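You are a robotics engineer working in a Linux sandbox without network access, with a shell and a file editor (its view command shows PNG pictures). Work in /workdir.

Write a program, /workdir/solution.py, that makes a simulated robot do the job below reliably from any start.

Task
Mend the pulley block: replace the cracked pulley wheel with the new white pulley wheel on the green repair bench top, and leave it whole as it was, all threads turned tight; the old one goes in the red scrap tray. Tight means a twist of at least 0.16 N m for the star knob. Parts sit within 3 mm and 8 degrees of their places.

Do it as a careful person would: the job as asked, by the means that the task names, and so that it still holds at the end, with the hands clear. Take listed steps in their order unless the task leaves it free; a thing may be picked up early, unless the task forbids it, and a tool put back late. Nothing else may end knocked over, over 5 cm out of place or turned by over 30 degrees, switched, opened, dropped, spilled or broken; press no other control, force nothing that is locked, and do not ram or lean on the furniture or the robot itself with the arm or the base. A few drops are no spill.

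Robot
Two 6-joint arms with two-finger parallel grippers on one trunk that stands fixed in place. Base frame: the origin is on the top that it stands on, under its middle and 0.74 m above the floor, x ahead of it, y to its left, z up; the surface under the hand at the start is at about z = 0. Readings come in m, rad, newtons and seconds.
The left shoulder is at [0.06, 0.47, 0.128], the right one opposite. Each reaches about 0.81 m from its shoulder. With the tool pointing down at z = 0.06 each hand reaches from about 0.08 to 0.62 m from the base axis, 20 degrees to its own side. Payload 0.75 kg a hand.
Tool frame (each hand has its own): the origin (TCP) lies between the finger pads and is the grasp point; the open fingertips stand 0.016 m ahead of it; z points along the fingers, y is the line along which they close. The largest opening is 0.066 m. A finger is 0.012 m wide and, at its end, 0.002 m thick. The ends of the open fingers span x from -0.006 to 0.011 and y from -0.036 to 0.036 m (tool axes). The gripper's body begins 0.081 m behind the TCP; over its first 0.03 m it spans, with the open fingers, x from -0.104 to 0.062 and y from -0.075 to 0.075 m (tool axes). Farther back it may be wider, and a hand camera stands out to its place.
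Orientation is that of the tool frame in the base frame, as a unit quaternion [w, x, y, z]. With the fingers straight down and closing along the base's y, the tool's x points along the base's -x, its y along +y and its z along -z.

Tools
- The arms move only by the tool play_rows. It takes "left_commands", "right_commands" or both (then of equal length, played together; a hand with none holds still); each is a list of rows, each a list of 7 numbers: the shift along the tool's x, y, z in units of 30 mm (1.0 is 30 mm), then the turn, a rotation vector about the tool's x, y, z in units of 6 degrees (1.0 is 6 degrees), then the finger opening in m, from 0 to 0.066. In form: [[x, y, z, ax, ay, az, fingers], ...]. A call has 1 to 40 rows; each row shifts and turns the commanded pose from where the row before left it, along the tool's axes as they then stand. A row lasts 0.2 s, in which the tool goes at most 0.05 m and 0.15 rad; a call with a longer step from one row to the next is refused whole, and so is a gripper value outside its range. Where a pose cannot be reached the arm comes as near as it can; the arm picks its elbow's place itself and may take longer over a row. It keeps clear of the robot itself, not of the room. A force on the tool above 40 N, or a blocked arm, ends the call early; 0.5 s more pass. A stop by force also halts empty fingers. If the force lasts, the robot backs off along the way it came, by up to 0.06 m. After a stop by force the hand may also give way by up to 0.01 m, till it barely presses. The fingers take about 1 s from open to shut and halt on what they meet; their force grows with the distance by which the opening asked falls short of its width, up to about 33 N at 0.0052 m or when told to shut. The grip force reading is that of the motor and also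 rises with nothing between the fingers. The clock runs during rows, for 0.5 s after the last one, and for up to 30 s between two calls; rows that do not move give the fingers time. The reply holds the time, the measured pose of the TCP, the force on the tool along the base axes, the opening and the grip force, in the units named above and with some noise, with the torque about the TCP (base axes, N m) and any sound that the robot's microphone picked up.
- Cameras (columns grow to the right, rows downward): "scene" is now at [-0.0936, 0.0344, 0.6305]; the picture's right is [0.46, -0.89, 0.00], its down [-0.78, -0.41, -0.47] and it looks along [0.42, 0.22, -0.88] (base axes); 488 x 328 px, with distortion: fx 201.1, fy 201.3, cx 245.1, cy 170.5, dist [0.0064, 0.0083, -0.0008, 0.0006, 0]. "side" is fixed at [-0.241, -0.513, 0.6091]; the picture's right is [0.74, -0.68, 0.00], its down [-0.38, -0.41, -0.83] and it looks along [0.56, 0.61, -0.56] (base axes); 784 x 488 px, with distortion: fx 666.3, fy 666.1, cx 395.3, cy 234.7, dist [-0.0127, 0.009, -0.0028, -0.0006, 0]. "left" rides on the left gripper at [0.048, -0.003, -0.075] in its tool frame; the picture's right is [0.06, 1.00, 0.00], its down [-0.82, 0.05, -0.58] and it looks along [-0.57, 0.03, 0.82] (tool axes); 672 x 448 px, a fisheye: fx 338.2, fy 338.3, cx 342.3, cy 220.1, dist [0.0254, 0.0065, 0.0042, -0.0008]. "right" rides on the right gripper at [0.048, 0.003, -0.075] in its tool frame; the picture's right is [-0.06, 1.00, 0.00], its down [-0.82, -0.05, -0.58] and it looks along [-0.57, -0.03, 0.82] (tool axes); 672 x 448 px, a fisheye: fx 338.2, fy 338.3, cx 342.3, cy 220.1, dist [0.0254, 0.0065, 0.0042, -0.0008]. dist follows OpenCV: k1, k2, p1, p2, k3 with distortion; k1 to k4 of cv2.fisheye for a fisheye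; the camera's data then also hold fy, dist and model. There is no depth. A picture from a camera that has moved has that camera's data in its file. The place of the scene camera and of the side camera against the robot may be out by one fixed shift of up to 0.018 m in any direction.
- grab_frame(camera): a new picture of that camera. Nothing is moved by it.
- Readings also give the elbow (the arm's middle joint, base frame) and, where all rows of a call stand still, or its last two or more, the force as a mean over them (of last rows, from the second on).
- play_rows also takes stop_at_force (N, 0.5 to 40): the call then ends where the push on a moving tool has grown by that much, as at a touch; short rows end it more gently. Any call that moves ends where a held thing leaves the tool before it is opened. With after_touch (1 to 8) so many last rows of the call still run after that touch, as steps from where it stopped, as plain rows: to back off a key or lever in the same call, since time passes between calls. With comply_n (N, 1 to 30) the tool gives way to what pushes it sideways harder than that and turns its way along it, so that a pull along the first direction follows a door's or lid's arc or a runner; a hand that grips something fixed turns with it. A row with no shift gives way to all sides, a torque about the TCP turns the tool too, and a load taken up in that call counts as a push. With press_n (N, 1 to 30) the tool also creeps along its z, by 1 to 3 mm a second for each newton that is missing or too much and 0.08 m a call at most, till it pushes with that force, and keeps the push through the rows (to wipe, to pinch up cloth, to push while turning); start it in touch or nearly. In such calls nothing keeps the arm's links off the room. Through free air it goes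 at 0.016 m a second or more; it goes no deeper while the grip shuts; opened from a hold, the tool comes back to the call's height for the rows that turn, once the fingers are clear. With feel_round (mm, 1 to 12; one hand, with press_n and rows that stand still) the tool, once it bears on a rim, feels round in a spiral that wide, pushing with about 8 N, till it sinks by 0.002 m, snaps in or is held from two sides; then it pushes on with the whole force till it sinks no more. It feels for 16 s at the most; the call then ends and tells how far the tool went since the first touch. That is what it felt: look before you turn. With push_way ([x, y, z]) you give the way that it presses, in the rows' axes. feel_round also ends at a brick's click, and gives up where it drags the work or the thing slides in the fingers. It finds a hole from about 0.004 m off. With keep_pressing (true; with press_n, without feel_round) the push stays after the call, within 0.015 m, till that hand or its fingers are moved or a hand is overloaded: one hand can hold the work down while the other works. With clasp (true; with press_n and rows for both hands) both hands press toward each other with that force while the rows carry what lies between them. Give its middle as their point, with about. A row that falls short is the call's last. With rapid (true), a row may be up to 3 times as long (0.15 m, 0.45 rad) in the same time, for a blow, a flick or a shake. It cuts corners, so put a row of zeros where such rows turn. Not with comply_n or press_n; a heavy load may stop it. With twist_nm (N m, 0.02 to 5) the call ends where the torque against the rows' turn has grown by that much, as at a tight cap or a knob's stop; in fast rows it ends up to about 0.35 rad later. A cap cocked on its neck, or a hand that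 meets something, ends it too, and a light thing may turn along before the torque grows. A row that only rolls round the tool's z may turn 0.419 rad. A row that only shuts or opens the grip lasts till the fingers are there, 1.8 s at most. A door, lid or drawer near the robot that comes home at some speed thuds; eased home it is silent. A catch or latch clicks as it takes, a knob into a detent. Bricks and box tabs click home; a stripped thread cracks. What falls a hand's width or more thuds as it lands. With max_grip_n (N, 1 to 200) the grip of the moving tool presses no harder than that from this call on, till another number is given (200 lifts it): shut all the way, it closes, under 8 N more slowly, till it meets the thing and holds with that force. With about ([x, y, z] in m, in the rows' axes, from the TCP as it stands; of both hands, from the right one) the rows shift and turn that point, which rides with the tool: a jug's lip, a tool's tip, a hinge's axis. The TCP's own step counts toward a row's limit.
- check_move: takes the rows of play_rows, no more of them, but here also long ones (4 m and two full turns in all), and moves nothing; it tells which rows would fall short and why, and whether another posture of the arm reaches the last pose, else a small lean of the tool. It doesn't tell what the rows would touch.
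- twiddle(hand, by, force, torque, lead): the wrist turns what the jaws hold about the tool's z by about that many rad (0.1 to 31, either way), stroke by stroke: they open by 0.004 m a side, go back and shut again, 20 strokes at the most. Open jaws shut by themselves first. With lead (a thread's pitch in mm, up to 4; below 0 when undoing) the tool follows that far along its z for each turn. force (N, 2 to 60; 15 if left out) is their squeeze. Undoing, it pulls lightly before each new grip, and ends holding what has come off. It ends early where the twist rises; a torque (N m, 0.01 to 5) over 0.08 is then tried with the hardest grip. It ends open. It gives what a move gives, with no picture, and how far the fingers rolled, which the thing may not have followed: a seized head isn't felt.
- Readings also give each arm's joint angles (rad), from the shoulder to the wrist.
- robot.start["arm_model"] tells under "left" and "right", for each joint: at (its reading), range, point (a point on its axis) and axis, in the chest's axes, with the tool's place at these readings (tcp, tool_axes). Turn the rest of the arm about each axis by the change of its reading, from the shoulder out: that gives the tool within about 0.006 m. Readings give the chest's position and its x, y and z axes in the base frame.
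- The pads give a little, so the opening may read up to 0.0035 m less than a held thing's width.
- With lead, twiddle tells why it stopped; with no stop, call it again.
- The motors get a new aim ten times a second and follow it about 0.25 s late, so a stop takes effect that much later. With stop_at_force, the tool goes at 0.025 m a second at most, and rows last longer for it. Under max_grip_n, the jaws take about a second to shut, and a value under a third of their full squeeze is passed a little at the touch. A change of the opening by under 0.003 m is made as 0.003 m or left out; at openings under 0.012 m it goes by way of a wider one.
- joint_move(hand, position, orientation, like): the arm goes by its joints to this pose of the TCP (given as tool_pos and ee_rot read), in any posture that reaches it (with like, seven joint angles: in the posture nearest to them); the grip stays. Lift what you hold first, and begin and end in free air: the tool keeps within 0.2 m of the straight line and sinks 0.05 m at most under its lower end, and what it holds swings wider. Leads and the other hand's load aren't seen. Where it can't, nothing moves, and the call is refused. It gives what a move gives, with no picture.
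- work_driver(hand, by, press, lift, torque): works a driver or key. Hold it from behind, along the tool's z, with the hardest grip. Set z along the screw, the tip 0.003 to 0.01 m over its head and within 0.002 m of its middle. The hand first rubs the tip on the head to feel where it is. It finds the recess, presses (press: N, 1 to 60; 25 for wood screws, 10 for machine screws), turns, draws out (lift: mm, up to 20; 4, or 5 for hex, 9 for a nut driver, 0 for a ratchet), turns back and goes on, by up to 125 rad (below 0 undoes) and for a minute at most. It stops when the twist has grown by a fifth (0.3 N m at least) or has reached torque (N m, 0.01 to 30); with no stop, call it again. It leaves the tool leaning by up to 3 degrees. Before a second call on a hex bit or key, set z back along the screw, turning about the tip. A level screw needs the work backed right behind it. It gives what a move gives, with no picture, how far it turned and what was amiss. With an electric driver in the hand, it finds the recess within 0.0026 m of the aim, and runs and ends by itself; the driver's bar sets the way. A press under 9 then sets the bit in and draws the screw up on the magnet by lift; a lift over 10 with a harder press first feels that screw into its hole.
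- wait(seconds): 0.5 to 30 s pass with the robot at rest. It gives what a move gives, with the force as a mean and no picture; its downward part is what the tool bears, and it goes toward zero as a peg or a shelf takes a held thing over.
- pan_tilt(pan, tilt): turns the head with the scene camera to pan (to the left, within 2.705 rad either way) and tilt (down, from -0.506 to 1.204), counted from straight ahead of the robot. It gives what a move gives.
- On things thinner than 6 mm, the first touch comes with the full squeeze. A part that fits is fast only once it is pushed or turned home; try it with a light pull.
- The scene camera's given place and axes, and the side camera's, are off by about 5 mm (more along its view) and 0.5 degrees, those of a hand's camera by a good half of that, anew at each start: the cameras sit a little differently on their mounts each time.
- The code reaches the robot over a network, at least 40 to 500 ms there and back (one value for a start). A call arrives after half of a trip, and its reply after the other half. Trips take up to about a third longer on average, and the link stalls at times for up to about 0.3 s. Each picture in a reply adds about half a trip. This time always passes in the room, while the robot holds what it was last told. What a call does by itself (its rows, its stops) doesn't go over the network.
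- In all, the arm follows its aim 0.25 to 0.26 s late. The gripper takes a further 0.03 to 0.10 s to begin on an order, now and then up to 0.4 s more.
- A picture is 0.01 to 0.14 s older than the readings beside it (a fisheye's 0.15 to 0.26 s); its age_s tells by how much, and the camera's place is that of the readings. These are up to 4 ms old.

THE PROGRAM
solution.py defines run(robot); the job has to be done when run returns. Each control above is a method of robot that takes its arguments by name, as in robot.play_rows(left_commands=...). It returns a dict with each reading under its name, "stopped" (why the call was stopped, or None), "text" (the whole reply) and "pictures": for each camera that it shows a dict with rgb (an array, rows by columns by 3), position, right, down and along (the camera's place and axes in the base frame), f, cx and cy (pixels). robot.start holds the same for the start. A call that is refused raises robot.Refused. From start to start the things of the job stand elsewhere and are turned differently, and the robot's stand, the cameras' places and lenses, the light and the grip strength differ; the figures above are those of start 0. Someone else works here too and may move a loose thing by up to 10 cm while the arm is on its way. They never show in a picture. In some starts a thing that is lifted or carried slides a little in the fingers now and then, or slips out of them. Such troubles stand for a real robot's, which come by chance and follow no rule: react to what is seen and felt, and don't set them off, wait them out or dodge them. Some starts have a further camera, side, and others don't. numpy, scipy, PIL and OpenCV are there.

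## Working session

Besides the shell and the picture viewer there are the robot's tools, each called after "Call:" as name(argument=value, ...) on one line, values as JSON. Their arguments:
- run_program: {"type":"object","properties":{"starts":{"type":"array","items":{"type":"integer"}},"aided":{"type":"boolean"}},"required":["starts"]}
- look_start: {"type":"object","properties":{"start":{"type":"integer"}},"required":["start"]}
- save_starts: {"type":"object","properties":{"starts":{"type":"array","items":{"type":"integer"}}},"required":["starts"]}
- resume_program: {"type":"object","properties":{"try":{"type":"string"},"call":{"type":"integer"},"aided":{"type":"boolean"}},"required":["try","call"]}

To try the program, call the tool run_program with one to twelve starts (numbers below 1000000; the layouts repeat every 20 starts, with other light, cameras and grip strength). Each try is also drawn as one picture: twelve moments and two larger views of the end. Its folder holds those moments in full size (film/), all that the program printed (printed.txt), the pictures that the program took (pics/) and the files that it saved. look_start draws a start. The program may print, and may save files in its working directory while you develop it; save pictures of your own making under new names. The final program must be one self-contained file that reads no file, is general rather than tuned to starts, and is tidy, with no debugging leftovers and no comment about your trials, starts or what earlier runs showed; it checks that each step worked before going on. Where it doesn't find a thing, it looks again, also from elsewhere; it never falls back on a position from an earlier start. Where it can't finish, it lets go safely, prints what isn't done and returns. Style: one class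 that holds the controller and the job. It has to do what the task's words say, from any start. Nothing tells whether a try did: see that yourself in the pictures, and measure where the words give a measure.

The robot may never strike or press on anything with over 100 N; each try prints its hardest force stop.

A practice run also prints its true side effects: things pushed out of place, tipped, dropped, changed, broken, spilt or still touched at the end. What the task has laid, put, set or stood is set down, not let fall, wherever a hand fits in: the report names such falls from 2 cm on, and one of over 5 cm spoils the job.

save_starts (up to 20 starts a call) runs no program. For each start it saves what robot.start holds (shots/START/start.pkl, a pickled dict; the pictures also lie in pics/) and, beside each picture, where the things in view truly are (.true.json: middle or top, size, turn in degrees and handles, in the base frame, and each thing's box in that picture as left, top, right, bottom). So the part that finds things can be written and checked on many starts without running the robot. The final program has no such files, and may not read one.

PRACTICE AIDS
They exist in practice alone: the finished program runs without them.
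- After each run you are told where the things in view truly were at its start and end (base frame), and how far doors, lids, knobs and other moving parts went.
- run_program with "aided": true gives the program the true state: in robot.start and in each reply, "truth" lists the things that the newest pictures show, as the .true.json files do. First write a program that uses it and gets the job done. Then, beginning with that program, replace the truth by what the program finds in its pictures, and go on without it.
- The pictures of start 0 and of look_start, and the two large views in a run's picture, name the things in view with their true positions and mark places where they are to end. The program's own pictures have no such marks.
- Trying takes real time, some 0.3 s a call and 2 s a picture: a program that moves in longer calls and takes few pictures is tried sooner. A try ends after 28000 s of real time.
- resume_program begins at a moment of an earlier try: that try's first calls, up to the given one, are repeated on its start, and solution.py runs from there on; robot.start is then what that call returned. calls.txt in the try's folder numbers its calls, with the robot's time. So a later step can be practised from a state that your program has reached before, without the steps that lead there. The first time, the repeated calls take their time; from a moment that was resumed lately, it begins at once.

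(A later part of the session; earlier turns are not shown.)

```bash
cd /workdir && sed -n 1400,1752p job.py
```

```text
            if error < -0.004:
                break
            error = self.move(arm, raised(goal, -depth), step=0.004, learn=False)[2]
            if error < -0.001:
                break
        if self.where(arm.held)[2, 3] > T[2, 3] + 0.003:
            self.see_held(arm)
        if self.where(arm.held)[2, 3] > T[2, 3] + 0.004:
            raise RuntimeError(f'the {arm.held.label} did not come all the way down')

    def park(self, arm, *takers):
        """Puts the held part on the bench, within reach of these other arms too."""
        part = arm.held
        self.call_on(arm)
        for _ in range(5):
            T = self.free_spot(part, [arm, *takers])
            self.travel(arm, raised(T, 0.04) @ GRIPS[part.kind].tool)
            if self.is_bare(self.see_held(arm), part, T):
                break
        else:
            raise RuntimeError(f'no bare place was found for the {part.label}')
        self.set_down(arm, T)
        self.let_go(arm, 0)
        part.spot = None
        if not self.locate(arm, part):
            self.search(part)

    def fetch(self, arm, part):
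        """Picks a part up from the bench."""
        for _ in range(5):
            options, before = self.grasps(arm, part.kind, part.T), part.T
            if not options:
                raise RuntimeError(f'the {part.label} is out of reach of the {arm.name} arm')
            self.call_on(arm)
            arm.opening = GRIPS[part.kind].opening
            self.travel(arm, raised(options[0], 0.04))
            if not self.locate(arm, part):
                self.search(part)
            elif norm(part.T[:3, 3] - before[:3, 3]) < 0.012:
                G = pose(part.T[:3, 3] - before[:3, 3]) @ options[0]
                return self.take(arm, part, self.lined_up(part, G) if part.kind in YAW_SEARCH else G)
        raise RuntimeError(f'the {part.label} does not stay in one place')

    @staticmethod
    def lined_up(part, G):
        """The grasp on a part whose heading is nearest to that of G."""
        grip = GRIPS[part.kind]
        steps = np.round((heading(G) - heading(part.T)) / grip.symmetry)
        return part.T @ pose(turn=(0, 0, steps * grip.symmetry)) @ grip.tool

    def above_seat(self, arm, part, top):
        """Takes the open hand over a part's seat, the fingertips above this height; gives the grasp there."""
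        self.call_on(arm)
        arm.opening = GRIPS[part.kind].opening
        G = self.over_seat(arm, part) @ GRIPS[part.kind].tool
        self.travel(arm, raised(G, top + TIP + 0.012 - G[2, 3]))
        return G

    def visit(self, arm, part):
        """Looks at the axle of a part from above."""
        self.above_seat(arm, part, AXLE_TOP + 0.025 * part.lost)
        return self.see_plate(arm)

    def take_off(self, arm, part):
        """Takes a part off its axle."""
        if part.kind == 'knob':
            self.unscrew(arm, part)
        else:
            self.visit(arm, part)
            part.T = self.resting(part)
            self.take(arm, part, self.over_seat(arm, part) @ GRIPS[part.kind].tool)
        self.plate_seen_by = None
        self.rise(arm, AXLE_TOP)

    def get(self, arm, part):
        """Gets a part into this hand, by way of the other hand and the bench if it is out of reach."""
        other = self.helper if arm is self.main else self.main
        if not self.reaches(arm, part):
            (self.take_off if part.seated else self.fetch)(other, part)
            self.park(other, arm)
        (self.take_off if part.seated else self.fetch)(arm, part)

    def thread_on(self, arm, T, nudge):
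        """Brings the held part over the axle's end, in line with its seat T, and lowers it by a few millimetres."""
        over = pose((*nudge, AXLE_TOP - T[2, 3])) @ T
        self.rise(arm, AXLE_TOP - 0.004)
        self.settle(arm, self.hand_for(arm, raised(over, 0.004 + slack(arm.held))), 0.0025, 0.005)
        self.see_held(arm)
        self.settle(arm, self.hand_for(arm, raised(over, 0.004)), 0.0006, 0.002)
        for depth in (0.002, 0.005, 0.0065):
            error = self.move(arm, self.hand_for(arm, raised(over, -depth)), step=0.003, learn=False)[2]
            if depth + error > 0.004 or error < -0.003:
                break

    def fit(self, arm):
        """Puts the held part on its axle."""
        part, T = arm.held, self.over_seat(arm, arm.held)
        self.travel(arm, self.hand_for(arm, raised(T, AXLE_TOP + 0.007 + slack(part) - T[2, 3])))
        self.plate_seen_by = None
        for nudge in NUDGES:
            self.thread_on(arm, T, nudge)
            self.see_held(arm)
            if self.where(part)[2, 3] < AXLE_TOP - 0.0028:
                break
        else:
            raise RuntimeError(f'the {part.label} did not go on its axle')
        self.set_down(arm, pose((*nudge / 2, 0)) @ T)
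        part.seated = True
        self.let_go(arm, T[2, 3])
        if not self.is_seated(self.see_plate(arm), part):
            raise RuntimeError(f'the {part.label} is not seen in its place')

    # ---- knobs ----

    @staticmethod
    def rolled(arm):
        """How far the wrist is rolled, clockwise from above."""
        return arm.roll_sign * arm.q[5]

    def roll(self, arm, angle, start=None, **options):
        """Rolls the tool clockwise from above; before that, the fingers move and the command goes to this start."""
        count = int(np.ceil(abs(angle) / 0.41))
        rows = [arm.command] if abs(arm.width - arm.opening) > 0.01 and not arm.held else []
        rows += [] if start is None else [start]
        start = rows[-1] if rows else arm.command
        rows += [start @ pose(turn=(0, 0, angle * (k + 1) / count)) for k in range(count)]
        return self.play(arm, rows, **options)

    def reach_knob(self, arm, part):
        """Lowers the open fingers round a knob on its axle."""
        part.T = pose(self.resting(part)[:3, 3], (0, 0, heading(part.T)))
        G = self.above_seat(arm, part, part.T[2, 3] + FACES['knob'].z1)
        if not self.locate(arm, part):
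            part.seated, part.lost = False, True
            raise RuntimeError('a knob is not seen on its axle')
        self.lower_round(arm, part, self.lined_up(part, G))

    def wind_back(self, arm, part, way):
        """Lets go of a knob and rolls back by whole lobes, to where a stroke in this direction begins."""
        arm.opening = GRIPS['knob'].opening
        part.T = raised(part.T, self.resting(part)[2, 3] - part.T[2, 3])
        here, G = self.tool(arm), downward((part.T @ GRIPS['knob'].tool)[:3, 3], heading(self.tool(arm)))
        start = self.poised(arm, raised(G, np.clip(1.5 * (G[2, 3] - here[2, 3]), -0.004, 0.004)))
        self.roll(arm, -way * LOBE * np.floor((way * self.rolled(arm) + STROKE / 2 + 0.17) / LOBE), start, still=0)

    def stroke(self, arm, part, angle, **options):
        """Grips a knob and turns it; tells whether it turned all the way."""
        arm.opening, before = 0 if arm.held else 0.028, self.rolled(arm)
        free = self.roll(arm, angle, still=1, max_grip_n=20 if arm.held else 15, **options)
        if arm.width < GRIPS['knob'].width - 0.003:
            raise RuntimeError('the fingers missed a knob')
        part.thread += self.rolled(arm) - before
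        return free

    def is_fast(self, arm):
        """Whether the held knob resists a light pull."""
        level = self.tool(arm)
        error = self.move(arm, raised(level, 0.005), step=0.003, learn=False)[2]
        friction = 150 * np.ptp(self.leads(arm, level)[:, 1])
        fast = error > 0.0035 or -self.force(arm) > friction + 3
        if fast:
            self.move(arm, level, learn=False, still=1)
        return fast

    def unscrew(self, arm, part):
        """Undoes a knob and ends holding it; the fingers never open within a little of the thread's end."""
        self.reach_knob(arm, part)
        for _ in range(14):
            if part.thread > 0.7:
                self.wind_back(arm, part, -1)
                angle = STROKE / 2 + self.rolled(arm)
                near_end = -1.5 < part.thread - angle < 0.9 and part.thread > 2
                self.stroke(arm, part, 1.5 - part.thread if near_end else -angle)
                continue
            part.T = raised(part.T, self.resting(part)[2, 3] - part.T[2, 3])
            self.close_on(arm, part)
            if not self.is_fast(arm):
                return
            part.thread, part.seated, arm.held = 0.5, True, None
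            self.wind_back(arm, part, -1)
            self.stroke(arm, part, -np.pi, twist_nm=0.25)
        raise RuntimeError('a knob does not come off')

    def start_thread(self, arm):
        """Sets the held knob on its axle and turns it until its thread has caught."""
        part, T = arm.held, self.over_seat(arm, arm.held)
        self.travel(arm, self.hand_for(arm, raised(T, AXLE_TOP + 0.007 + slack(part) - T[2, 3])))
        self.plate_seen_by = None
        for nudge in NUDGES:
            self.rise(arm, AXLE_TOP - 0.004)
            self.roll(arm, -STROKE / 2 - self.rolled(arm), still=1)
            self.thread_on(arm, pose(T[:3, 3], (0, 0, heading(self.where(part)))), nudge)
            if norm(part.in_hand[:2, 3]) > 0.003 or norm(part.in_hand[:2, 2]) > 0.07 or slack(part) < 0.011:
                raise RuntimeError('a knob sits askew in the fingers')
            part.thread = 0.0
            if self.stroke(arm, part, STROKE / 2 - self.rolled(arm), twist_nm=0.15) and self.is_fast(arm):
                part.T = pose((*self.where(part)[:2, 3] / 2 + T[:2, 3] / 2, self.resting(part)[2, 3]))
                part.seated, arm.held = True, None
                return
            self.roll(arm, -STROKE / 2 - self.rolled(arm), still=1, twist_nm=0.25)
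        raise RuntimeError('the thread of a knob does not catch')

    def tighten(self, arm, part):
        """Runs a knob down, the fingers being round it, and turns it tight in small steps."""
        idle = []
        for _ in range(12):
            self.wind_back(arm, part, 1)
            angle = min(STROKE / 2 - self.rolled(arm), max(THREAD - 1.4 - part.thread, 0.05))
            if self.stroke(arm, part, angle, twist_nm=0.15) and angle > 3:
                idle.append(self.torque(arm))
                continue
            rest = min(np.median(idle), 0.15) if idle else 0.06
            while self.rolled(arm) < STROKE / 2 + 0.25 and part.thread < THREAD + 4 * np.pi:
                self.stroke(arm, part, np.interp(self.torque(arm) - rest, [0.03, 0.06, 0.16], [0.2, 0.07, 0.045]))
                if self.torque(arm) > max(TIGHT, rest + 0.23):
                    return self.leave_knob(arm, part)
        raise RuntimeError('a knob does not get tight')

    def torque(self, arm):
        """The twist against a clockwise turn of the tool."""
        return self.reply[arm.name + '_ft_torque'][2]

    def leave_knob(self, arm, part):
        """Lets go of a tight knob and sees that it sits on its washer."""
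        part.thread = THREAD
        part.T = pose((*part.T[:2, 3], part.seat[2, 3]), (0, 0, heading(self.tool(arm))))
        self.roll(arm, -0.03, still=1)
        self.grip(arm, GRIPS['knob'].opening)
        self.rise(arm, part.T[2, 3] + FACES['knob'].z1)
        if not self.locate(arm, part) or norm(part.T[:3, 3] - part.seat[:3, 3]) > 0.003:
            raise RuntimeError('a knob is not seen in its place')

    # ---- the job ----

    def prepare(self):
        """Finds everything, gets to know both arms and shares out the bench."""
        self.survey()
        ends = [downward((0, end * AXLE_Y, 0.13), 0) for end in (-1, 1)]
        self.main, self.helper = sorted(self.arms.values(), key=lambda arm: max(self.stretch(arm, T) for T in ends))
        self.learn_arm(self.helper)
        self.learn_arm(self.main)
        self.end = max(self.brownness, key=self.brownness.get)
        if self.brownness[self.end] < 20 + 2 * self.brownness[-self.end]:
            raise RuntimeError('it is not clear which wheel is the cracked one')
        old, new, tray = self.parts['wheel', self.end], self.parts['new wheel'], self.parts['tray']
        old.kind, old.label, new.seat = 'cracked', 'cracked wheel', old.seat
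        if not any(self.reaches(arm, old) and self.reaches(arm, tray) for arm in self.arms.values()):
            old.spot = self.free_spot(old, [self.main, self.helper])
        if not self.reaches(self.main, new):
            new.spot = self.free_spot(new, [self.helper, self.main])
        for name in ('cover', ('knob', -1), ('knob', 1), ('washer', -1), ('washer', 1), ('spacer', self.end)):
            self.parts[name].spot = self.free_spot(self.parts[name], [self.main])

    def lay_aside(self, part):
        if part.spot is not None:
            self.get(self.main, part)
            self.park(self.main)

    def scrap(self, part):
        tray = self.parts['tray']
        arm = max((self.main, self.helper), key=lambda arm: 2 * self.reaches(arm, tray) + self.reaches(arm, part))
        self.get(arm, part)
        for _ in range(4):
            before, options = tray.T, self.grasps(arm, 'cracked', pose(tray.T[:3, 3] * [1, 1, 0] + [0, 0, TRAY_FLOOR]))
            if not options:
                raise RuntimeError('the tray is out of reach')
            self.call_on(arm)
            self.travel(arm, self.drawn_in(arm, raised(options[0], 0.05) @ pose((0.04, 0, 0)), 0.585))
            if not self.locate(arm, tray, 0.13):
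                self.search(tray)
            elif norm(tray.T[:3, 3] - before[:3, 3]) < 0.035:
                break
        else:
            raise RuntimeError('the tray does not stay in one place')
        T = pose((*tray.T[:2, 3], TRAY_FLOOR), (0, 0, heading(options[0])))
        self.settle(arm, self.hand_for(arm, raised(T, 0.042)), 0.003, 0.004)
        self.see_held(arm)
        self.set_down(arm, T)
        self.let_go(arm, TRAY_FLOOR)
        if not self.locate(arm, part) or abs(apply(inv(tray.T), part.T[:3, 3])[:2]).max() > 0.035:
            raise RuntimeError('the cracked wheel is not seen in the tray')

    def put_back(self, part):
        arm = self.main
        if part.seated and part.kind == 'knob' and part.thread > np.pi:
            self.reach_knob(arm, part)
            return self.tighten(arm, part)
        if part.seated and part.kind != 'knob':
            return
        if self.plate_seen_by is not arm and not part.seated:
            self.visit(arm, part)
        self.get(arm, part)
        if part.kind != 'knob':
            return self.fit(arm)
        self.start_thread(arm)
        self.tighten(arm, part)

    def free_hands(self):
        """Draws both hands clear of what they were at, and puts down what they hold."""
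        for arm in self.arms.values():
            if not arm.held:
                self.grip(arm, min(OPEN, max(arm.width + 0.015, 0.036)))
            over_block = (abs(self.tool(arm)[:2, 3]) < [0.07, 0.13]).all()
            self.rise(arm, 0.108 if over_block and not arm.held else AXLE_TOP if over_block else 0.035)
            if arm.held:
                (self.tip_out if arm.held.lost else self.park)(arm)

    def persist(self, step, *part):
        """Does a step; where it goes wrong, gets back to known ground and tries again."""
        for attempt in range(5):
            try:
                if attempt:
                    self.free_hands()
                for missing in [p for p in self.parts.values() if p.lost]:
                    self.search(missing)
                return step(*part)
            except (RuntimeError, self.robot.Refused) as trouble:
                print(f'Trying again, because {trouble}.')
        raise RuntimeError('that went wrong five times')

    def steps(self):
        far, parts = -self.main.side, self.parts
        outer = [parts[kind, end] for kind in ('knob', 'washer') for end in (far, -far)]
        inner = [parts['cover'], parts['spacer', self.end]]
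        return ([('take off', self.lay_aside, part) for part in outer + inner]
                + [('scrap', self.scrap, parts['wheel', self.end])]
                + [('fit', self.put_back, part) for part in [parts['new wheel'], *inner[::-1], *outer[2:], *outer[:2]]])

    def mend(self):
        undone = ['the whole job']
        try:
            self.persist(self.prepare)
            steps = self.steps()
            undone = [f'{verb} the {part.label}' for verb, _, part in steps]
            for _, step, part in steps:
                self.persist(step, part)
                undone.pop(0)
            self.call_on(None)
        except (RuntimeError, self.robot.Refused) as trouble:
            print(f"Stopped, because {trouble}. Not done: {', '.join(undone) or 'moving the arms away'}.")
            self.let_be()

    def let_be(self):
        """Leaves nothing in the hands, and the hands clear."""
        try:
            self.free_hands()
            self.call_on(None)
        except (RuntimeError, self.robot.Refused) as trouble:
            print(f'The hands are not clear, because {trouble}.')


def run(robot):
    PulleyMender(robot).mend()
```

```bash
cd /workdir && cat dev/exp3.py dev/drop.py dev/off.py dev/lk.py dev/sm.py; cat solution.py
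```

```text
from dbg import *
import time,job
NAMES=dict(knob='star knob',washer='thick washer',cover='cover plate',wheel='white pulley',cracked='cracked',tray='scrap tray',spacer='spacer')
_bp=job.best_pose;_fr=job.fit_rims
SH=[]
def fr(*a):
    r=_fr(*a);SH.append(round(float(r[1]),2));return r
job.fit_rims=fr
def sh():
    r=SH[:];SH.clear();return r
_lp=job.lying_pose;_lk=job.likely_places;J=[]
def lp(views,kind,place):
    t=time.process_time();T,o=_lp(views,kind,place);j=J[0]
    j.p('LYING',kind,'views',len(views),'overlap %.2f'%o,'middle',apply(T,middle(kind))*1e3,'tilt %.0f'%np.degrees(np.arccos(T[2,2])),'az %.0f'%np.degrees(np.arctan2(T[1,2],T[0,2])),'low %.1f'%(stood_up(T,kind)[2,3]*1e3),'cpu %.1f'%(time.process_time()-t),'TRUTH',j.truths(kind));return T,o
def lk(views,kind,c,half):
    r=_lk(views,kind,c,half)
    if half>0.1: J[0].p('places',len(views),np.round(np.array(r)*1e3).tolist())
    return r
job.lying_pose=lp;job.likely_places=lk
class X(PulleyMender):
    def truths(j,kind):
        return [(np.round(apply(j.base(j.main),np.array(t['centre']))*1e3).astype(int).tolist(),t['tilt']) for t in j.robot.truth or [] if NAMES[kind] in t['name'] and 'centre' in t]
    def stands_free(j,a,p): r=super().stands_free(a,p);j.p('stands free',r);return r
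    def pick_stray(j,a,p):
        try: super().pick_stray(a,p)
        finally: j.show(a,'picked stray, lean %.0f'%np.degrees(np.arccos(-j.tool(a)[2,2])))
    def tip_out(j,a):
        super().tip_out(a);j.show(a,'tipped out, lean %.0f'%np.degrees(np.arccos(-j.tool(a)[2,2])))
    def p(j,*a): print(' ',j.robot.n,*a,file=j.robot.log2,flush=True)
    def snap(j,a):
        J[:]=[j]
        raw=j.robot.grab_frame(camera=a.name)['pictures'][a.name];tag=':'.join(f for f in (sys._getframe(k).f_code.co_name for k in (2,3,4,5)))
        pickle.dump(dict(pic=raw,state={k:v for k,v in state(j).items() if k not in('spots','clutter')},tag=tag,arm=a.name,truth=j.robot.truth),open(f'look{j.robot.n:03d}.pkl','wb'))
        return balanced(raw)
    def persist(j,step,*part):
        super().persist(step,*part);j.done=getattr(j,'done',-1)+1
        pickle.dump(state(j),open(f'state{j.robot.n:03d}.pkl','wb'));j.p('CHECKPOINT',j.done,step.__name__,[p.label for p in part],'clock',j.reply['clock'],'wall',round(time.time()-j.t0))
    def play(j,a,commands,*k,**o):
        q0=a.q;lead=j.leads(a,j.tool(a));c0=j.inverse(a,a.command,a.q)
        try: return super().play(a,commands,*k,**o)
        finally:
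            path=[];q=q0
            for C in commands:
                q=j.inverse(a,C,q if q is not None else a.q);path.append(q)
            tag=':'.join(sys._getframe(i).f_code.co_name for i in (1,2,3))
            pickle.dump(dict(n=j.robot.n,arm=a.name,q0=q0,c0=c0,path=path,q=a.q,lead=lead,tag=tag,held=a.held and a.held.kind,F=j.reply[a.name+'_force'],M=j.reply[a.name+'_ft_torque'],tool=j.tool(a),still=k[0] if k else o.get('still',2),w=a.width,t=j.reply['clock']),j.robot.jl);j.robot.jl.flush()
    def show(j,a,tag=''): j.p(tag,'tcp',j.tool(a)[:3,3]*1e3,'w',a.width,'F',j.reply[a.name+'_force'],'q6',round(a.q[5],2))
    def see_block(j,a,pic):
        b=j.tool(a);ok=super().see_block(a,pic);j.p('block',a.name,ok,gap(j.tool(a),b)*1e3);return ok
    def see_plate(j,a):
        v=super().see_plate(a);j.p('plate',twist(j.parts['plate'].T)[[0,1,5]]*1e3,sh());return v
    def see_held(j,a):
        b=a.held.in_hand;v=super().see_held(a);j.p('held',a.held.label,a.held.in_hand[:3,3]*1e3,'change',twist(inv(b)@a.held.in_hand)*1e3,'foot',j.where(a.held)[:3,3]*1e3,sh());return v
    def locate(j,a,p,*k):
        b=p.T;ok=super().locate(a,p,*k);j.p('locate',p.label,ok,p.T[:3,3]*1e3,'change',gap(p.T,b)[[0,1,2,5]]*1e3,sh());return ok
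    def is_bare(j,*a):
        r=super().is_bare(*a)
        if not r: j.p('NOT BARE')
        return r
    def search(j,p):
        J[:]=[j];j.p('SEARCH',p.label)
        try: super().search(p)
        except RuntimeError as e: j.p('SEARCH FAILED',e,j.truths(p.kind));raise
        j.p('FOUND',p.label,'seated' if p.seated else '',p.T[:3,3]*1e3,j.truths(p.kind))
    def overview(j,*a):
        v=super().overview(*a);pickle.dump(dict(view=v,truth=j.robot.truth),open(f'scene{j.robot.n:03d}.pkl','wb')) if j.robot.n>20 else 0;return v
    def lose(j,a): j.p('LOST',a.held.label,j.where(a.held)[:3,3]*1e3,j.reply['stopped']);return super().lose(a)
    def free_hands(j): j.p('FREE HANDS');super().free_hands()
    def set_down(j,a,T):
        super().set_down(a,T);j.show(a,'set down %.1f'%((j.where(a.held)[2,3]-T[2,3])*1e3))
    def thread_on(j,a,T,n):
        super().thread_on(a,T,n);j.show(a,'threaded %.1f %s'%((AXLE_TOP-j.where(a.held)[2,3])*1e3,n*1e3))
    def fit(j,a): super().fit(a);j.p('seat share',sh())
    def close_on(j,a,p):
        try: super().close_on(a,p)
        finally: j.show(a,'gripped %s %s'%(p.label,None if p.in_hand is None else p.in_hand[:3,3]*1e3))
    def is_fast(j,a):
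        z=j.tool(a)[2,3];m=j.move
        def mv(*k,**o): e=m(*k,**o);j.p('pull error',round(e[2]*1e3,1),'F',j.force(a));return e
        j.move=mv
        try: r=super().is_fast(a)
        finally: del j.move
        j.p('fast',r);return r
    def stroke(j,a,p,angle,**o):
        r=super().stroke(a,p,angle,**o);j.p('stroke %.2f'%angle,r,'turns %.2f'%(p.thread/6.283),'off',(j.tool(a)[:3,3]-(p.T@GRIPS['knob'].tool)[:3,3])*1e3,'w',a.width,'Fz',j.force(a),'Tz',j.torque(a));return r
def setup(robot,cls=X):
    robot=Spy(robot);j=cls(robot);j.t0=time.time();return j
def resume(robot,path,cls=X):
    n=int(path[-7:-4]);robot=Spy(robot,n);j=cls.__new__(cls);vars(j).update(pickle.load(open('/workdir/runs/'+path,'rb')));j.robot=robot;j.t0=time.time();return j
def go_on(j,last=99):
    for _,step,part in j.steps()[j.done:last]: j.persist(step,part)
    j.call_on(None)
"""practice only: opens the fingers in mid-carry to exercise the recovery"""
from exp3 import *
class Dropper(Spy):
    plan=None;origin=None
    def play_rows(s,**a):
        key=next(k for k in a if 'commands' in k);rows=a[key];arm=s.j.arms[key[:-9]]
        if s.plan is not None and s.origin is not None and arm.held and s.armed():
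            T=arm.command
            for k,r in enumerate(rows):
                T=T@pose(np.array(r[:3])*0.03,np.radians(np.array(r[3:6])*6))
                if norm(T[:3,3]-s.origin)>s.plan:
                    s.j.p('DROP',arm.held.label,round(s.plan*1e3));s.plan=None;w=min(0.066,arm.width+0.009)
                    a[key]=[list(r) for r in rows[:k]]+[[*r[:6],w] for r in (list(rows[k:k+2])+[[0]*7]*3)[:3]]
                    r=dict(Spy.__getattr__(s,'play_rows')(**a));r['stopped']='stopped: the held thing left the tool (test)';r[key[:-9]+'_width']=0.0
                    return r
        return Spy.__getattr__(s,'play_rows')(**a)
    def armed(s):
        names=[sys._getframe(k).f_code.co_name for k in range(2,9)]
        return ('rise' in names or 'travel' in names) and 'rest' not in names
class D(X):
    def close_on(j,a,p):
        super().close_on(a,p);j.robot.origin=a.command[:3,3].copy()
def dsetup(robot,cls=D):
    robot=Dropper(robot);j=cls(robot);j.t0=time.time();robot.j=j;return j
def dresume(robot,path):
    j=resume(robot,path,D);j.robot=Dropper(robot,j.robot.n);j.robot.j=j;return j
def drops(j,which,seed,low=0.035,high=0.07,last=99):
    rng=np.random.default_rng(seed)
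    for i,(_,step,part) in list(enumerate(j.steps()))[j.done:last]:
        j.robot.origin=None;j.robot.plan=rng.uniform(low,high) if i in which else None
        j.persist(step,part)
    j.call_on(None)
from exp3 import *
from mont import mont
import glob,job
class Part:
    lost=False;thread=THREAD;label=property(lambda s:s.kind)
job.Part=Part
def load(run,n):
    d=pickle.load(open(glob.glob(f'/workdir/runs/{run}*/look{n:03d}.pkl')[0],'rb'));j=X.__new__(X);vars(j).update(d['state']);j.robot=SimpleNamespace(truth=d['truth'],n=n,log2=sys.stdout)
    pic=balanced(d['pic']);j.snap=lambda a:pic;j.clutter=np.zeros((0,3))
    return j,j.arms[d['arm']],pic,d['tag']
def ov(v,solids,z=4,half=70,c=None):
    P,_=rims(solids,v.solids,v.camera[:3,3]);p=project(v.pic,apply(inv(v.camera),P));p=p[inside(p,v.hidden)]
    c=np.clip(((p.mean(0) if len(p) else np.array([336,224])) if c is None else np.array(c)).astype(int),half,np.array([672,448])-half);im=v.pic['rgb'].clip(0,255)[c[1]-half:c[1]+half,c[0]-half:c[0]+half,::-1]
    im=cv2.resize((255*(im/255)**.7).astype(np.uint8),None,fx=z,fy=z,interpolation=cv2.INTER_CUBIC)
    for q in p: cv2.circle(im,tuple(np.rint((q-c+half+.5)*z-.5).astype(int)),1,(255,0,255),-1)
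    return im
from dbg import *
from mont import mont
import glob
run=sys.argv[1];cols=int(sys.argv[2]);z=float(sys.argv[3]);box=eval(sys.argv[4]);ims=[];labs=[]
for n in sys.argv[5:]:
    d=pickle.load(open(glob.glob(f'/workdir/runs/{run}*/look{int(n):03d}.pkl')[0],'rb'));ims.append(d['pic']['rgb'][:,:,::-1].copy());labs.append(n+' '+d['tag'])
mont(ims,'/workdir/view/a.png',cols,z,box,labs)
import sys,re,glob,collections
for run in sys.argv[1:]:
  for d in sorted(glob.glob(f'/workdir/runs/{run}*')):
    S=collections.defaultdict(list);odd=[];L=open(d+'/log.txt').read().split('\n');tq=[];last=None
    for l in L:
        m=re.match(r'\s*(\d+) (locate|held) ([a-z ]+?) (True |False )?\[(.*?)\] change \[(.*?)\].*\[(.*)\]$',l)
        if m:
            n,k,p,ok,pos,ch,sh=m.groups();sh=[float(x) for x in sh.split(',') if x.strip()] or [0];ch=[float(x) for x in ch.split()]
            S[k[0]+':'+p].append(max(sh) if k=='locate' else sh[0])
            if ok=='False ' or max(map(abs,ch[:3]))>(9 if k=='locate' else 2.5) or k=='held' and abs(ch[4])>30: odd.append(l)
        m=re.match(r'\s*(\d+) (plate|seat share) .*?\[?([\d.]+)\]$',l)
        if m: S[m[2]].append(float(m[3]))
        if re.search(r'LOST|FREE|SEARCH|NOT BARE|block \w+ False|False turns',l) or 'threaded' in l and '[0. 0.]' not in l: odd.append(l)
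        if 'Tz' in l: last=l.split()[-1]
        if 'CHECKPOINT' in l and 'put_back' in l and 'knob' in l: tq.append(last)
    print('==',d.split('/')[-1],[l for l in L if 'CHECK' in l][-1:],'tight',tq)
    print('   ',' '.join(f'{k} {min(v):.2f}' for k,v in sorted(S.items())))
    for l in odd: print(re.sub(' +',' ',l)[:150])
import sys; sys.path[:0]=['/workdir/frozen']
import job
sys.path[1:1]=['/workdir/dev']
from drop import *
def run(robot):
    j=dsetup(robot);j.persist(j.prepare)
    drops(j,range(4),int(abs(robot.start['left_tool_pos'][0])*1e4),0.04,0.07,last=4)
```

```bash
cd /workdir && grep -n "does not come off" runs/024_start72/log.txt; wc -l runs/024_start72/log.txt; head -150 runs/024_start72/log.txt | cut -c1-220
```

```text
72 runs/024_start72/log.txt
  6 block right True [  -0.07   10.18    0.71   31.87    3.72 -105.37]
  8 block right True [-3.47 -6.7   0.09  1.25  2.6   1.37]
  10 block right True [ 0.54  0.15 -0.2  -0.32 -1.99  1.2 ]
  12 block right True [-0.06  0.07  0.09 -0.36  0.25 -0.06]
  14 block right True [-0.24 -0.18 -0.35 -0.28 -0.25 -0.19]
  17 block left True [ 11.75  10.3   -1.31  65.94 -22.49 -30.4 ]
  19 block left True [ 0.06  1.28 -1.16  3.51  2.52  0.87]
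  21 block left True [ 0.58 -0.26 -0.02 -0.71 -0.12  0.92]
  23 block left True [-0.01  0.06  0.    0.7   0.55  0.24]
  25 block left True [ 0.12  0.13 -0.64  1.03  0.12  0.17]
  25 CHECKPOINT 0 prepare [] clock 57.4 wall 86
  27 locate knob True [ -0.14 -42.92  71.19] change [-0.14  0.18  0.19  0.16] [0.56, 0.96]
  34 stroke -5.09 True turns 5.24 off [-0.62 -1.54  0.22] w 0.0347 Fz 3.2 Tz -0.03
  36 stroke -5.25 True turns 4.41 off [-0.27 -0.67  2.52] w 0.0347 Fz 4.2 Tz -0.04
  38 stroke -5.26 True turns 3.58 off [-0.35 -1.15  0.97] w 0.0347 Fz 5.4 Tz -0.08
  40 stroke -5.25 True turns 2.74 off [-0.27 -0.44  2.01] w 0.0347 Fz 2.2 Tz -0.03
  42 stroke -5.24 True turns 1.91 off [-0.13 -0.14  1.47] w 0.0347 Fz 5.8 Tz -0.1
  44 stroke -5.26 True turns 1.08 off [-0.35 -0.65  0.97] w 0.0347 Fz 0.0 Tz -0.02
  46 stroke -5.24 True turns 0.25 off [0.19 0.4  1.07] w 0.0347 Fz 3.7 Tz -0.06
  48 stroke -5.25 True turns -0.59 off [-0.33  0.08  0.49] w 0.0347 Fz 0.4 Tz 0.0
  49 gripped knob [ 0.08  0.   24.11] tcp [ -0.46 -42.75 104.19] w 0.0347 F [-1.3, 2.2, 0.5] q6 2.61
  50 pull error 4.6 F -1.3
  51 pull error -0.5 F 0.5
  51 fast True
  53 stroke -3.14 True turns -0.42 off [-0.1  -0.49  0.09] w 0.0347 Fz 4.6 Tz -0.03
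  54 gripped knob [ 0.36  0.   23.98] tcp [ -0.2  -43.32 104.06] w 0.0347 F [0.2, -0.6, 4.2] q6 0.5
  55 pull error 4.1 F -3.4
  56 pull error -0.1 F 10.9
  56 fast True
  58 stroke -3.14 True turns -0.42 off [-0.03 -0.79  0.  ] w 0.0347 Fz 0.1 Tz 0.0
  59 gripped knob [ 1.13  0.   23.61] tcp [  0.1  -44.11 103.69] w 0.0347 F [1.6, -4.2, 1.4] q6 0.49
  60 pull error 3.6 F -1.1
  61 pull error -0.7 F 1.6
  61 fast True
  63 stroke -3.14 True turns -0.42 off [-0.24 -0.65 -0.43] w 0.0347 Fz 0.5 Tz -0.07
  64 gripped knob [ 1.06  0.   23.69] tcp [ -0.11 -44.19 103.78] w 0.0347 F [0.8, -2.3, 0.7] q6 0.47
  65 pull error 4.3 F -3.2
  66 pull error 0.5 F 5.9
  66 fast True
  68 stroke -3.14 True turns -0.42 off [ 0.21 -1.    1.89] w 0.0347 Fz -0.1 Tz 0.01
  69 gripped knob [ 1.46  0.   25.91] tcp [  0.18 -44.4  106.  ] w 0.0347 F [-0.9, 1.0, -0.1] q6 0.45
  70 pull error 4.0 F -3.1
  71 pull error -1.0 F 0.3
  71 fast True
  73 stroke -3.14 True turns -0.42 off [-0.61 -0.39 -2.18] w 0.0347 Fz 4.7 Tz -0.07
  74 gripped knob [-0.04  0.   21.8 ] tcp [ -0.77 -43.37 101.87] w 0.0347 F [1.5, -5.1, 6.6] q6 0.44
  75 pull error 4.6 F -0.9
  76 pull error 0.1 F 4.5
  76 fast True
  78 stroke -3.14 True turns -0.42 off [ 0.06 -0.96  2.98] w 0.0347 Fz -0.3 Tz -0.02
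  78 FREE HANDS
  83 locate knob True [ -0.65 -42.44  80.18] change [  -0.65    0.66    0.1  -243.42] [0.89]
  90 gripped knob [-0.53  0.   23.9 ] tcp [ -0.78 -41.93 103.98] w 0.0347 F [0.7, -2.7, -0.2] q6 -0.63
  91 pull error 0.5 F -0.9
  91 fast False
  92 DROP knob 53
  93 LOST knob [-58.86  16.75  92.67] stopped: the held thing left the tool (test)
  93 FREE HANDS
  96 SEARCH knob
  102 places 3 [[-143.0, -78.0, 16.0], [-281.0, -112.0, 4.0], [-247.0, -92.0, 28.0]]
  109 LYING knob views 2 overlap 0.58 middle [-255.19  -60.35  110.  ] tilt 180 az -79 low 103.5 cpu 0.1 TRUTH [([2, 39, 85], 0), ([-141, -83, 16], 60)]
  109 stands free False
  129 picked stray, lean 0 tcp [-317.55 -137.23  184.93] w 0.054 F [-1.4, 1.8, -1.2] q6 1.24
  129 SEARCH FAILED the fingers did not get down round the knob [([2, 39, 85], 0), ([-141, -83, 16], 60)]
  129 FREE HANDS
  131 SEARCH knob
  134 places 1 [[-136.0, -79.0, 4.0], [-175.0, -73.0, 94.0], [161.0, 462.0, 94.0]]
  138 SEARCH FAILED a place is out of reach of the left arm [([2, 39, 85], 0), ([-141, -83, 16], 60)]
  138 FREE HANDS
  140 SEARCH knob
  143 places 1 [[-136.0, -79.0, 4.0], [159.0, 458.0, 94.0], [-175.0, -73.0, 94.0]]
  145 SEARCH FAILED a place is out of reach of the left arm [([2, 39, 85], 0), ([-141, -83, 16], 60)]
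```

```bash
cd /workdir && cat dev/jd.py; cd dev && python jd.py 024_start72 26 92 | cut -c1-260
```

```text
import sys,pickle,glob
from dbg import *
def recs(run):
    f=open(glob.glob(f'/workdir/runs/{run}*/joints.pkl')[0],'rb');out=[]
    while True:
        try: out.append(pickle.load(f))
        except EOFError: return out
def arms(run):
    return pickle.load(open(sorted(glob.glob(f'/workdir/runs/{run}*/state*.pkl'))[0],'rb'))['arms']
if __name__=='__main__':
    R=recs(sys.argv[1]);a,b=int(sys.argv[2]),int(sys.argv[3])
    np.set_printoptions(precision=1,suppress=True,linewidth=250)
    for r in R:
        if a<=r['n']<=b:
            c=r['path'][-1] if r['path'] else r['c0']
            if c is None: continue
            print(r['n'],r['arm'][0],r['tag'][:26].ljust(26),len(r['path']),r['still'],'dq',(r['q']-r['q0'])[[1,2,4]]*1e3,'c-q',(c-r['q'])*1e3,'lead',r['lead'][:,1]*1e3,r['lead'][:,2]*1e3,'z %.1f'%(r['tool'][2,3]*1e3),'F',r['F'])
26 l play:move:travel           5 2 dq [ 156.2 -220.4   59.5] c-q [  6.4  -7.7 -16.9  -2.1  -1.8   4.1] lead [-26.6  -4.8] [-16.4 -16.3] z 123.3 F [-3.9, 6.9, -1.0]
28 l play:move:lower_round      3 2 dq [ 15.3  51.1 -77.1] c-q [  7.4  -5.8  -1.6  -4.6 -11.3   0.9] lead [-26.9  -5.7] [-17.  -17.2] z 100.7 F [1.2, -0.6, 2.9]
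29 l play:move:settle           1 1 dq [ 0.2  4.6 -5.4] c-q [  7.7 -16.6   1.   -5.7 -12.5   1.6] lead [-26.9  -5.7] [-15.7 -12.1] z 99.3 F [1.1, -1.4, 1.9]
30 l play:move:settle           1 1 dq [-0.3  8.9 -6.9] c-q [  8.  -16.   -4.7  -8.4  -7.7   3. ] lead [-26.9  -5.7] [-14.9  -8.8] z 96.8 F [2.3, -3.9, 1.6]
31 l play:move:settle           1 1 dq [ 0.1  0.3 -1.7] c-q [  5.8 -16.4  -4.1  -2.5  -6.3   2.6] lead [-26.9  -5.7] [-14.7  -8. ] z 96.7 F [2.1, -3.5, 1.6]
32 l play:move:settle           1 1 dq [0.2 0.4 0.2] c-q [  2.2 -16.5  -3.9   1.2  -2.3   0.2] lead [-26.9  -5.7] [-14.5  -7.3] z 96.5 F [0.5, -2.7, 0.9]
33 l play:roll:wind_back        7 0 dq [-0.2  6.5 -9.4] c-q [  1.  -14.1  -7.9  -1.8  -1.6  -9. ] lead [-26.9  -5.7] [-14.4  -6.8] z 94.7 F [1.4, -1.9, 1.6]
34 l play:roll:stroke           14 1 dq [-1.9  1.3 -3. ] c-q [  0.6 -12.   -9.5  -2.5   1.5   9.6] lead [-26.9  -5.7] [-14.4  -6.8] z 95.2 F [0.1, -2.5, 3.2]
35 l play:roll:wind_back        15 0 dq [ 0.1 -8.7 16.2] c-q [  1.6 -16.4 -10.5  -4.   -0.7  -6.1] lead [-26.9  -5.7] [-14.4  -6.8] z 97.7 F [0.5, -2.1, 0.6]
36 l play:roll:stroke           14 1 dq [-1.9 -0.4 -0.4] c-q [  1.9 -14.3 -10.4  -2.7  -0.1  10.5] lead [-26.9  -5.7] [-14.4  -6.9] z 98.7 F [0.7, -1.2, 4.2]
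37 l play:roll:wind_back        15 0 dq [ 0.1  4.2 -5.8] c-q [  1.6 -12.8  -9.9  -3.6  -0.7   2.5] lead [-26.9  -5.7] [-14.4  -6.8] z 97.5 F [0.7, -0.4, 1.3]
38 l play:roll:stroke           14 1 dq [-1.8 -0.2 -1.4] c-q [  1.5 -10.8 -10.   -2.9   0.8  16.1] lead [-26.9  -5.7] [-14.4  -6.8] z 98.4 F [1.3, -2.5, 5.4]
39 l play:roll:wind_back        15 0 dq [ 0.4 -4.8  8.9] c-q [  2.2 -14.3 -12.3  -3.7   2.1  -2.1] lead [-26.9  -5.7] [-14.4  -6.8] z 99.6 F [0.9, -1.4, 0.4]
40 l play:roll:stroke           14 1 dq [-2.  -0.5  1.6] c-q [  2.1 -12.2 -12.   -2.6   0.6  13.4] lead [-26.9  -5.7] [-14.4  -6.9] z 100.7 F [-0.6, 2.9, 2.2]
41 l play:roll:wind_back        15 0 dq [0.4 0.3 2. ] c-q [  2.1 -12.5 -11.4  -1.4  -2.4  -6.5] lead [-26.9  -5.7] [-14.4  -6.9] z 100.5 F [-2.5, 4.6, -1.2]
42 l play:roll:stroke           14 1 dq [-1.  -1.6  1. ] c-q [  2.5 -11.3 -10.1  -2.5  -3.2  16.1] lead [-26.9  -5.7] [-14.4  -6.9] z 101.4 F [0.5, -1.4, 5.8]
43 l play:roll:wind_back        15 0 dq [-0.1  0.4 -4.5] c-q [  2.1 -13.1 -14.5  -3.8   7.1   1.1] lead [-26.9  -5.7] [-14.4  -6.9] z 101.3 F [0.4, -0.7, 0.8]
44 l play:roll:stroke           14 1 dq [-0.4 -2.2  5. ] c-q [  1.9 -12.5 -12.5  -3.    2.2  10.6] lead [-26.9  -5.7] [-14.4  -6.8] z 102.2 F [-0.3, 0.1, 0.0]
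45 l play:roll:wind_back        15 0 dq [ 0.5 -0.3  5.3] c-q [  2.4 -14.8 -16.3  -3.6   2.6  -4.5] lead [-26.9  -5.7] [-14.4  -6.9] z 102.0 F [-1.4, 1.5, 0.3]
46 l play:roll:stroke           14 1 dq [-1.  -3.5  3.6] c-q [  3.7 -13.6 -13.   -3.   -0.9  13.9] lead [-26.9  -5.7] [-14.4  -6.9] z 103.5 F [0.7, 0.3, 3.7]
47 l play:roll:wind_back        15 0 dq [ 0.1  0.2 -1.9] c-q [  3.8 -14.7 -15.3  -3.7   4.   -2.9] lead [-26.9  -5.7] [-14.4  -6.9] z 103.4 F [-0.3, 1.4, -1.3]
48 l play:roll:stroke           14 1 dq [-0.5 -1.8  3.4] c-q [  2.3 -13.9 -13.8  -2.6   0.7   6.6] lead [-26.9  -5.7] [-14.4  -6.9] z 104.2 F [-1.2, 3.5, 0.4]
49 l play:grip:close_on         1 1 dq [-0.1  0.2  0.2] c-q [  2.8 -16.2 -10.8  -2.   -2.3   0.6] lead [-26.9  -5.7] [-14.4  -6.9] z 104.2 F [-1.3, 2.2, 0.5]
50 l play:move:mv               2 2 dq [-0.4 -0.6  1.6] c-q [  2.8 -30.2 -24.7  -2.   15.1   0.6] lead [-26.9  -5.7] [-14.4  -6.9] z 104.5 F [2.3, -3.5, -1.3]
51 l play:move:mv               1 1 dq [-0.8  0.8 -1.7] c-q [  2.6 -15.5 -11.4  -2.1  -6.3   0.6] lead [-26.9  -5.7] [-14.4  -6.9] z 104.7 F [0.1, 0.1, 0.5]
52 l play:roll:wind_back        15 0 dq [ 1.  -0.4 -4.8] c-q [  3.  -13.  -11.1  -5.    2.    0.1] lead [-26.9  -5.7] [-14.4  -6.9] z 104.3 F [0.1, -1.0, 1.3]
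53 l play:roll:stroke           9 1 dq [0.2 0.5 1.6] c-q [  1.7 -12.5 -12.8  -1.    2.3  10.5] lead [-26.9  -5.7] [-14.4  -6.8] z 104.0 F [1.4, -2.1, 4.6]
54 l play:grip:close_on         1 1 dq [-0.4  0.6 -0.4] c-q [  2.9 -15.9 -11.3  -2.2  -1.7   7.2] lead [-26.9  -5.7] [-14.4  -6.9] z 104.1 F [0.2, -0.6, 4.2]
55 l play:move:mv               2 2 dq [-1.1 -1.1  5.3] c-q [  2.3 -29.5 -24.2  -1.9  11.4   3.6] lead [-26.9  -5.7] [-14.4  -6.9] z 104.9 F [-0.1, 1.1, -3.4]
56 l play:move:mv               1 1 dq [ 0.5  1.7 -6.4] c-q [ 2.9 -5.  -7.5 -4.  -5.2  6.7] lead [-26.9  -5.7] [-14.4  -6.9] z 104.2 F [0.1, -1.2, 10.9]
57 l play:roll:wind_back        10 0 dq [3.  0.2 1. ] c-q [  1.7 -15.7 -14.6  -1.8   3.1   0.3] lead [-26.9  -5.7] [-14.4  -6.9] z 102.7 F [-0.7, 0.3, -1.2]
58 l play:roll:stroke           9 1 dq [-0.4 -3.6  1.8] c-q [  2.2 -14.6 -12.2  -2.6   3.3   8.9] lead [-26.9  -5.7] [-14.4  -6.9] z 104.0 F [-0.8, 2.9, 0.1]
59 l play:grip:close_on         1 1 dq [ 0.4  0.3 -2.8] c-q [  2.3 -16.7 -10.9  -0.7   0.7   0.5] lead [-26.9  -5.7] [-14.4  -6.8] z 103.7 F [1.6, -4.2, 1.4]
60 l play:move:mv               2 2 dq [-0.5 -4.   8.4] c-q [  2.9 -30.1 -21.3  -1.7   8.3   3.8] lead [-26.9  -5.7] [-14.4  -6.8] z 105.1 F [2.2, -6.0, -1.1]
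61 l play:move:mv               1 1 dq [ -0.5   3.4 -11. ] c-q [  2.7 -15.8  -6.2  -1.8  -3.8   6.6] lead [-26.9  -5.7] [-14.4  -6.9] z 104.4 F [0.9, -2.8, 1.6]
62 l play:roll:wind_back        10 0 dq [0.7 3.2 2.2] c-q [  2.2 -15.1 -13.3  -1.5   3.7  -3.7] lead [-26.9  -5.7] [-14.4  -6.8] z 103.1 F [-0.5, 1.1, -0.6]
63 l play:roll:stroke           9 1 dq [-0.5 -0.6  1.3] c-q [  2.  -13.9 -13.9  -2.9   4.4  12.4] lead [-26.9  -5.7] [-14.4  -6.9] z 103.5 F [0.8, -2.6, 0.5]
64 l play:grip:close_on         1 1 dq [-0.4 -0.2 -3.2] c-q [  2.7 -15.9 -10.5  -1.9   1.    3.8] lead [-26.9  -5.7] [-14.4  -6.9] z 103.8 F [0.8, -2.3, 0.7]
65 l play:move:mv               2 2 dq [-0.2 -2.   5.5] c-q [  3.  -30.4 -23.3  -2.   11.2   7.5] lead [-26.9  -5.7] [-14.4  -6.8] z 104.5 F [0.6, -1.3, -3.2]
66 l play:move:mv               1 1 dq [-0.4  4.9 -8.8] c-q [  2.6 -15.9  -9.8  -2.3  -3.    6.4] lead [-26.9  -5.7] [-14.4  -6.8] z 103.2 F [2.4, -5.3, 5.9]
67 l play:roll:wind_back        10 0 dq [-1.3 -3.1 12.4] c-q [  2.1 -13.5 -16.1  -3.6   1.6  -2. ] lead [-26.9  -5.7] [-14.4  -6.8] z 104.8 F [-2.1, 5.0, -1.9]
68 l play:roll:stroke           9 1 dq [ 1.5 -6.1  0.2] c-q [  1.9 -14.3 -11.2  -1.1   3.4   4.3] lead [-26.9  -5.7] [-14.4  -6.9] z 105.8 F [-0.2, 1.8, -0.1]
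69 l play:grip:close_on         1 1 dq [-0.2 -0.2 -2.1] c-q [  2.5 -16.1 -10.4  -1.9  -0.    6.1] lead [-26.9  -5.7] [-14.4  -6.8] z 106.0 F [-0.9, 1.0, -0.1]
70 l play:move:mv               2 2 dq [-0.3 -3.   7.2] c-q [  1.9 -30.1 -22.4  -1.6   9.6   4.1] lead [-26.9  -5.7] [-14.4  -6.8] z 107.1 F [0.1, 1.5, -3.1]
71 l play:move:mv               1 1 dq [ 0.1 -0.1 -7.3] c-q [ -2.  -16.4  -3.6  -2.   -6.3   1.3] lead [-26.9  -5.7] [-14.4  -6.8] z 107.1 F [-1.2, 0.3, 0.3]
72 l play:roll:wind_back        10 0 dq [  0.7  16.8 -15.4] c-q [  1.8 -11.5 -12.6  -1.8   4.4  -3.4] lead [-26.9  -5.7] [-14.4  -6.8] z 101.7 F [-1.3, 1.8, 0.2]
73 l play:roll:stroke           9 1 dq [ 1.1 -1.9  6.8] c-q [  0.7 -11.9 -11.9  -0.6  -0.5  10.8] lead [-26.9  -5.7] [-14.4  -6.8] z 101.8 F [-0.4, 0.2, 4.7]
74 l play:grip:close_on         1 1 dq [-0.2 -0.1 -0.1] c-q [  2.6 -16.1 -10.6  -2.2  -2.    5.8] lead [-26.9  -5.7] [-14.4  -6.9] z 101.9 F [1.5, -5.1, 6.6]
75 l play:move:mv               2 2 dq [-0.8  0.1  2. ] c-q [  2.7 -29.9 -25.3  -1.8  14.6   3.5] lead [-26.9  -5.7] [-14.4  -6.9] z 102.2 F [3.6, -7.0, -0.9]
76 l play:move:mv               1 1 dq [-0.5  2.6 -4.9] c-q [  2.5 -15.8 -13.2  -2.2  -3.5   6.7] lead [-26.9  -5.7] [-14.4  -6.9] z 101.7 F [1.1, -2.3, 4.5]
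77 l play:roll:wind_back        10 0 dq [  0.1 -13.6  17.3] c-q [  0.1 -16.7 -15.4  -1.5   4.4  -4.5] lead [-26.9  -5.7] [-14.4  -6.9] z 105.7 F [0.4, 0.3, -0.2]
78 l play:roll:stroke           9 1 dq [-0.3 -3.8  1.3] c-q [  1.7 -15.8 -12.7  -1.1   5.1   7.1] lead [-26.9  -5.7] [-14.4  -6.9] z 106.9 F [0.9, -2.1, -0.3]
79 l play:grip:free_hands       1 1 dq [ 0.   3.7 -6.3] c-q [  2.5 -16.3 -14.3  -1.9   4.1   7.6] lead [-26.9  -5.7] [-14.4  -6.8] z 105.9 F [2.7, -5.5, 0.8]
80 l play:move:rise             3 2 dq [-10.1 -64.3  84.3] c-q [  1.9 -34.5 -22.6  -1.9   8.    0.4] lead [-26.9  -5.7] [-14.4  -6.8] z 129.8 F [1.3, -1.0, -2.8]
81 r play:grip:free_hands       1 1 dq [-0.   0.2  0.1] c-q [  4.4  -7.  -12.3   0.3  -0.9  -0.9] lead [-13.  -1.] [-22.1  -2.1] z 203.3 F [0.2, 0.9, -1.0]
82 l play:move:travel           10 2 dq [  4.  -15.7   6.3] c-q [ -0.2 -13.8   2.   -2.4  -2.7   1. ] lead [-33.3  -5.8] [-19.9  -6.9] z 132.9 F [-0.7, -0.2, 2.3]
84 l play:move:settle           3 1 dq [-13.9  28.  -14.1] c-q [  6.6 -29.8 -14.6  -2.    4.   -0.3] lead [-33.3  -5.8] [-19.8  -5.8] z 131.3 F [4.6, -9.1, 1.1]
85 l play:move:lower_round      3 2 dq [ 24.   54.4 -76.7] c-q [ 4.5 -9.7 -6.  -2.4  1.6  5.3] lead [-31.7  -5.8] [-19.8  -6.8] z 103.5 F [0.4, -0.2, 2.3]
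86 l play:move:settle           1 1 dq [-0.1  3.7  2.9] c-q [ -0.7 -34.8  -7.4  -1.6   6.4   5.5] lead [-31.7  -6.8] [-19.8  -6.7] z 102.5 F [3.3, -7.9, 0.1]
87 l play:move:settle           1 1 dq [-0.4 -0.1 -4.9] c-q [  2.8 -35.4 -13.3  -1.8   6.3   5.9] lead [-32.7  -6.8] [-19.8  -6.8] z 102.7 F [3.3, -7.3, -0.1]
88 l play:move:settle           1 1 dq [-6.   8.3  1.8] c-q [  2.6 -30.1 -21.7  -2.1   9.7   6.1] lead [-33.4  -6.8] [-19.8  -6.8] z 103.1 F [0.9, -0.8, -2.6]
89 l play:move:settle           1 1 dq [ 3.3 -8.5  6.9] c-q [  2.4  -6.8 -20.3  -2.2   3.7   6. ] lead [-32.7  -6.8] [-19.8  -6.9] z 104.0 F [-2.6, 6.1, -0.5]
90 l play:grip:close_on         1 1 dq [-0.1  0.2 -1.8] c-q [  2.6 -19.7 -13.6  -1.9   3.3   1.9] lead [-32.7  -6.8] [-20.   -6.8] z 104.0 F [0.7, -2.7, -0.2]
91 l play:move:mv               2 2 dq [ -0.6 -14.4  17.9] c-q [  3.2 -35.8 -16.5  -1.1   3.2   1.9] lead [-32.7  -6.8] [-20.   -6.8] z 108.5 F [1.2, -4.7, -0.9]
92 l play:move:rise             4 2 dq [ -9.5 -50.4  63.8] c-q [  3.  -36.2 -20.7  -1.9   6.8   5.5] lead [-32.7  -6.8] [-20.   -6.8] z 128.1 F [0.7, -1.4, -4.9]
```

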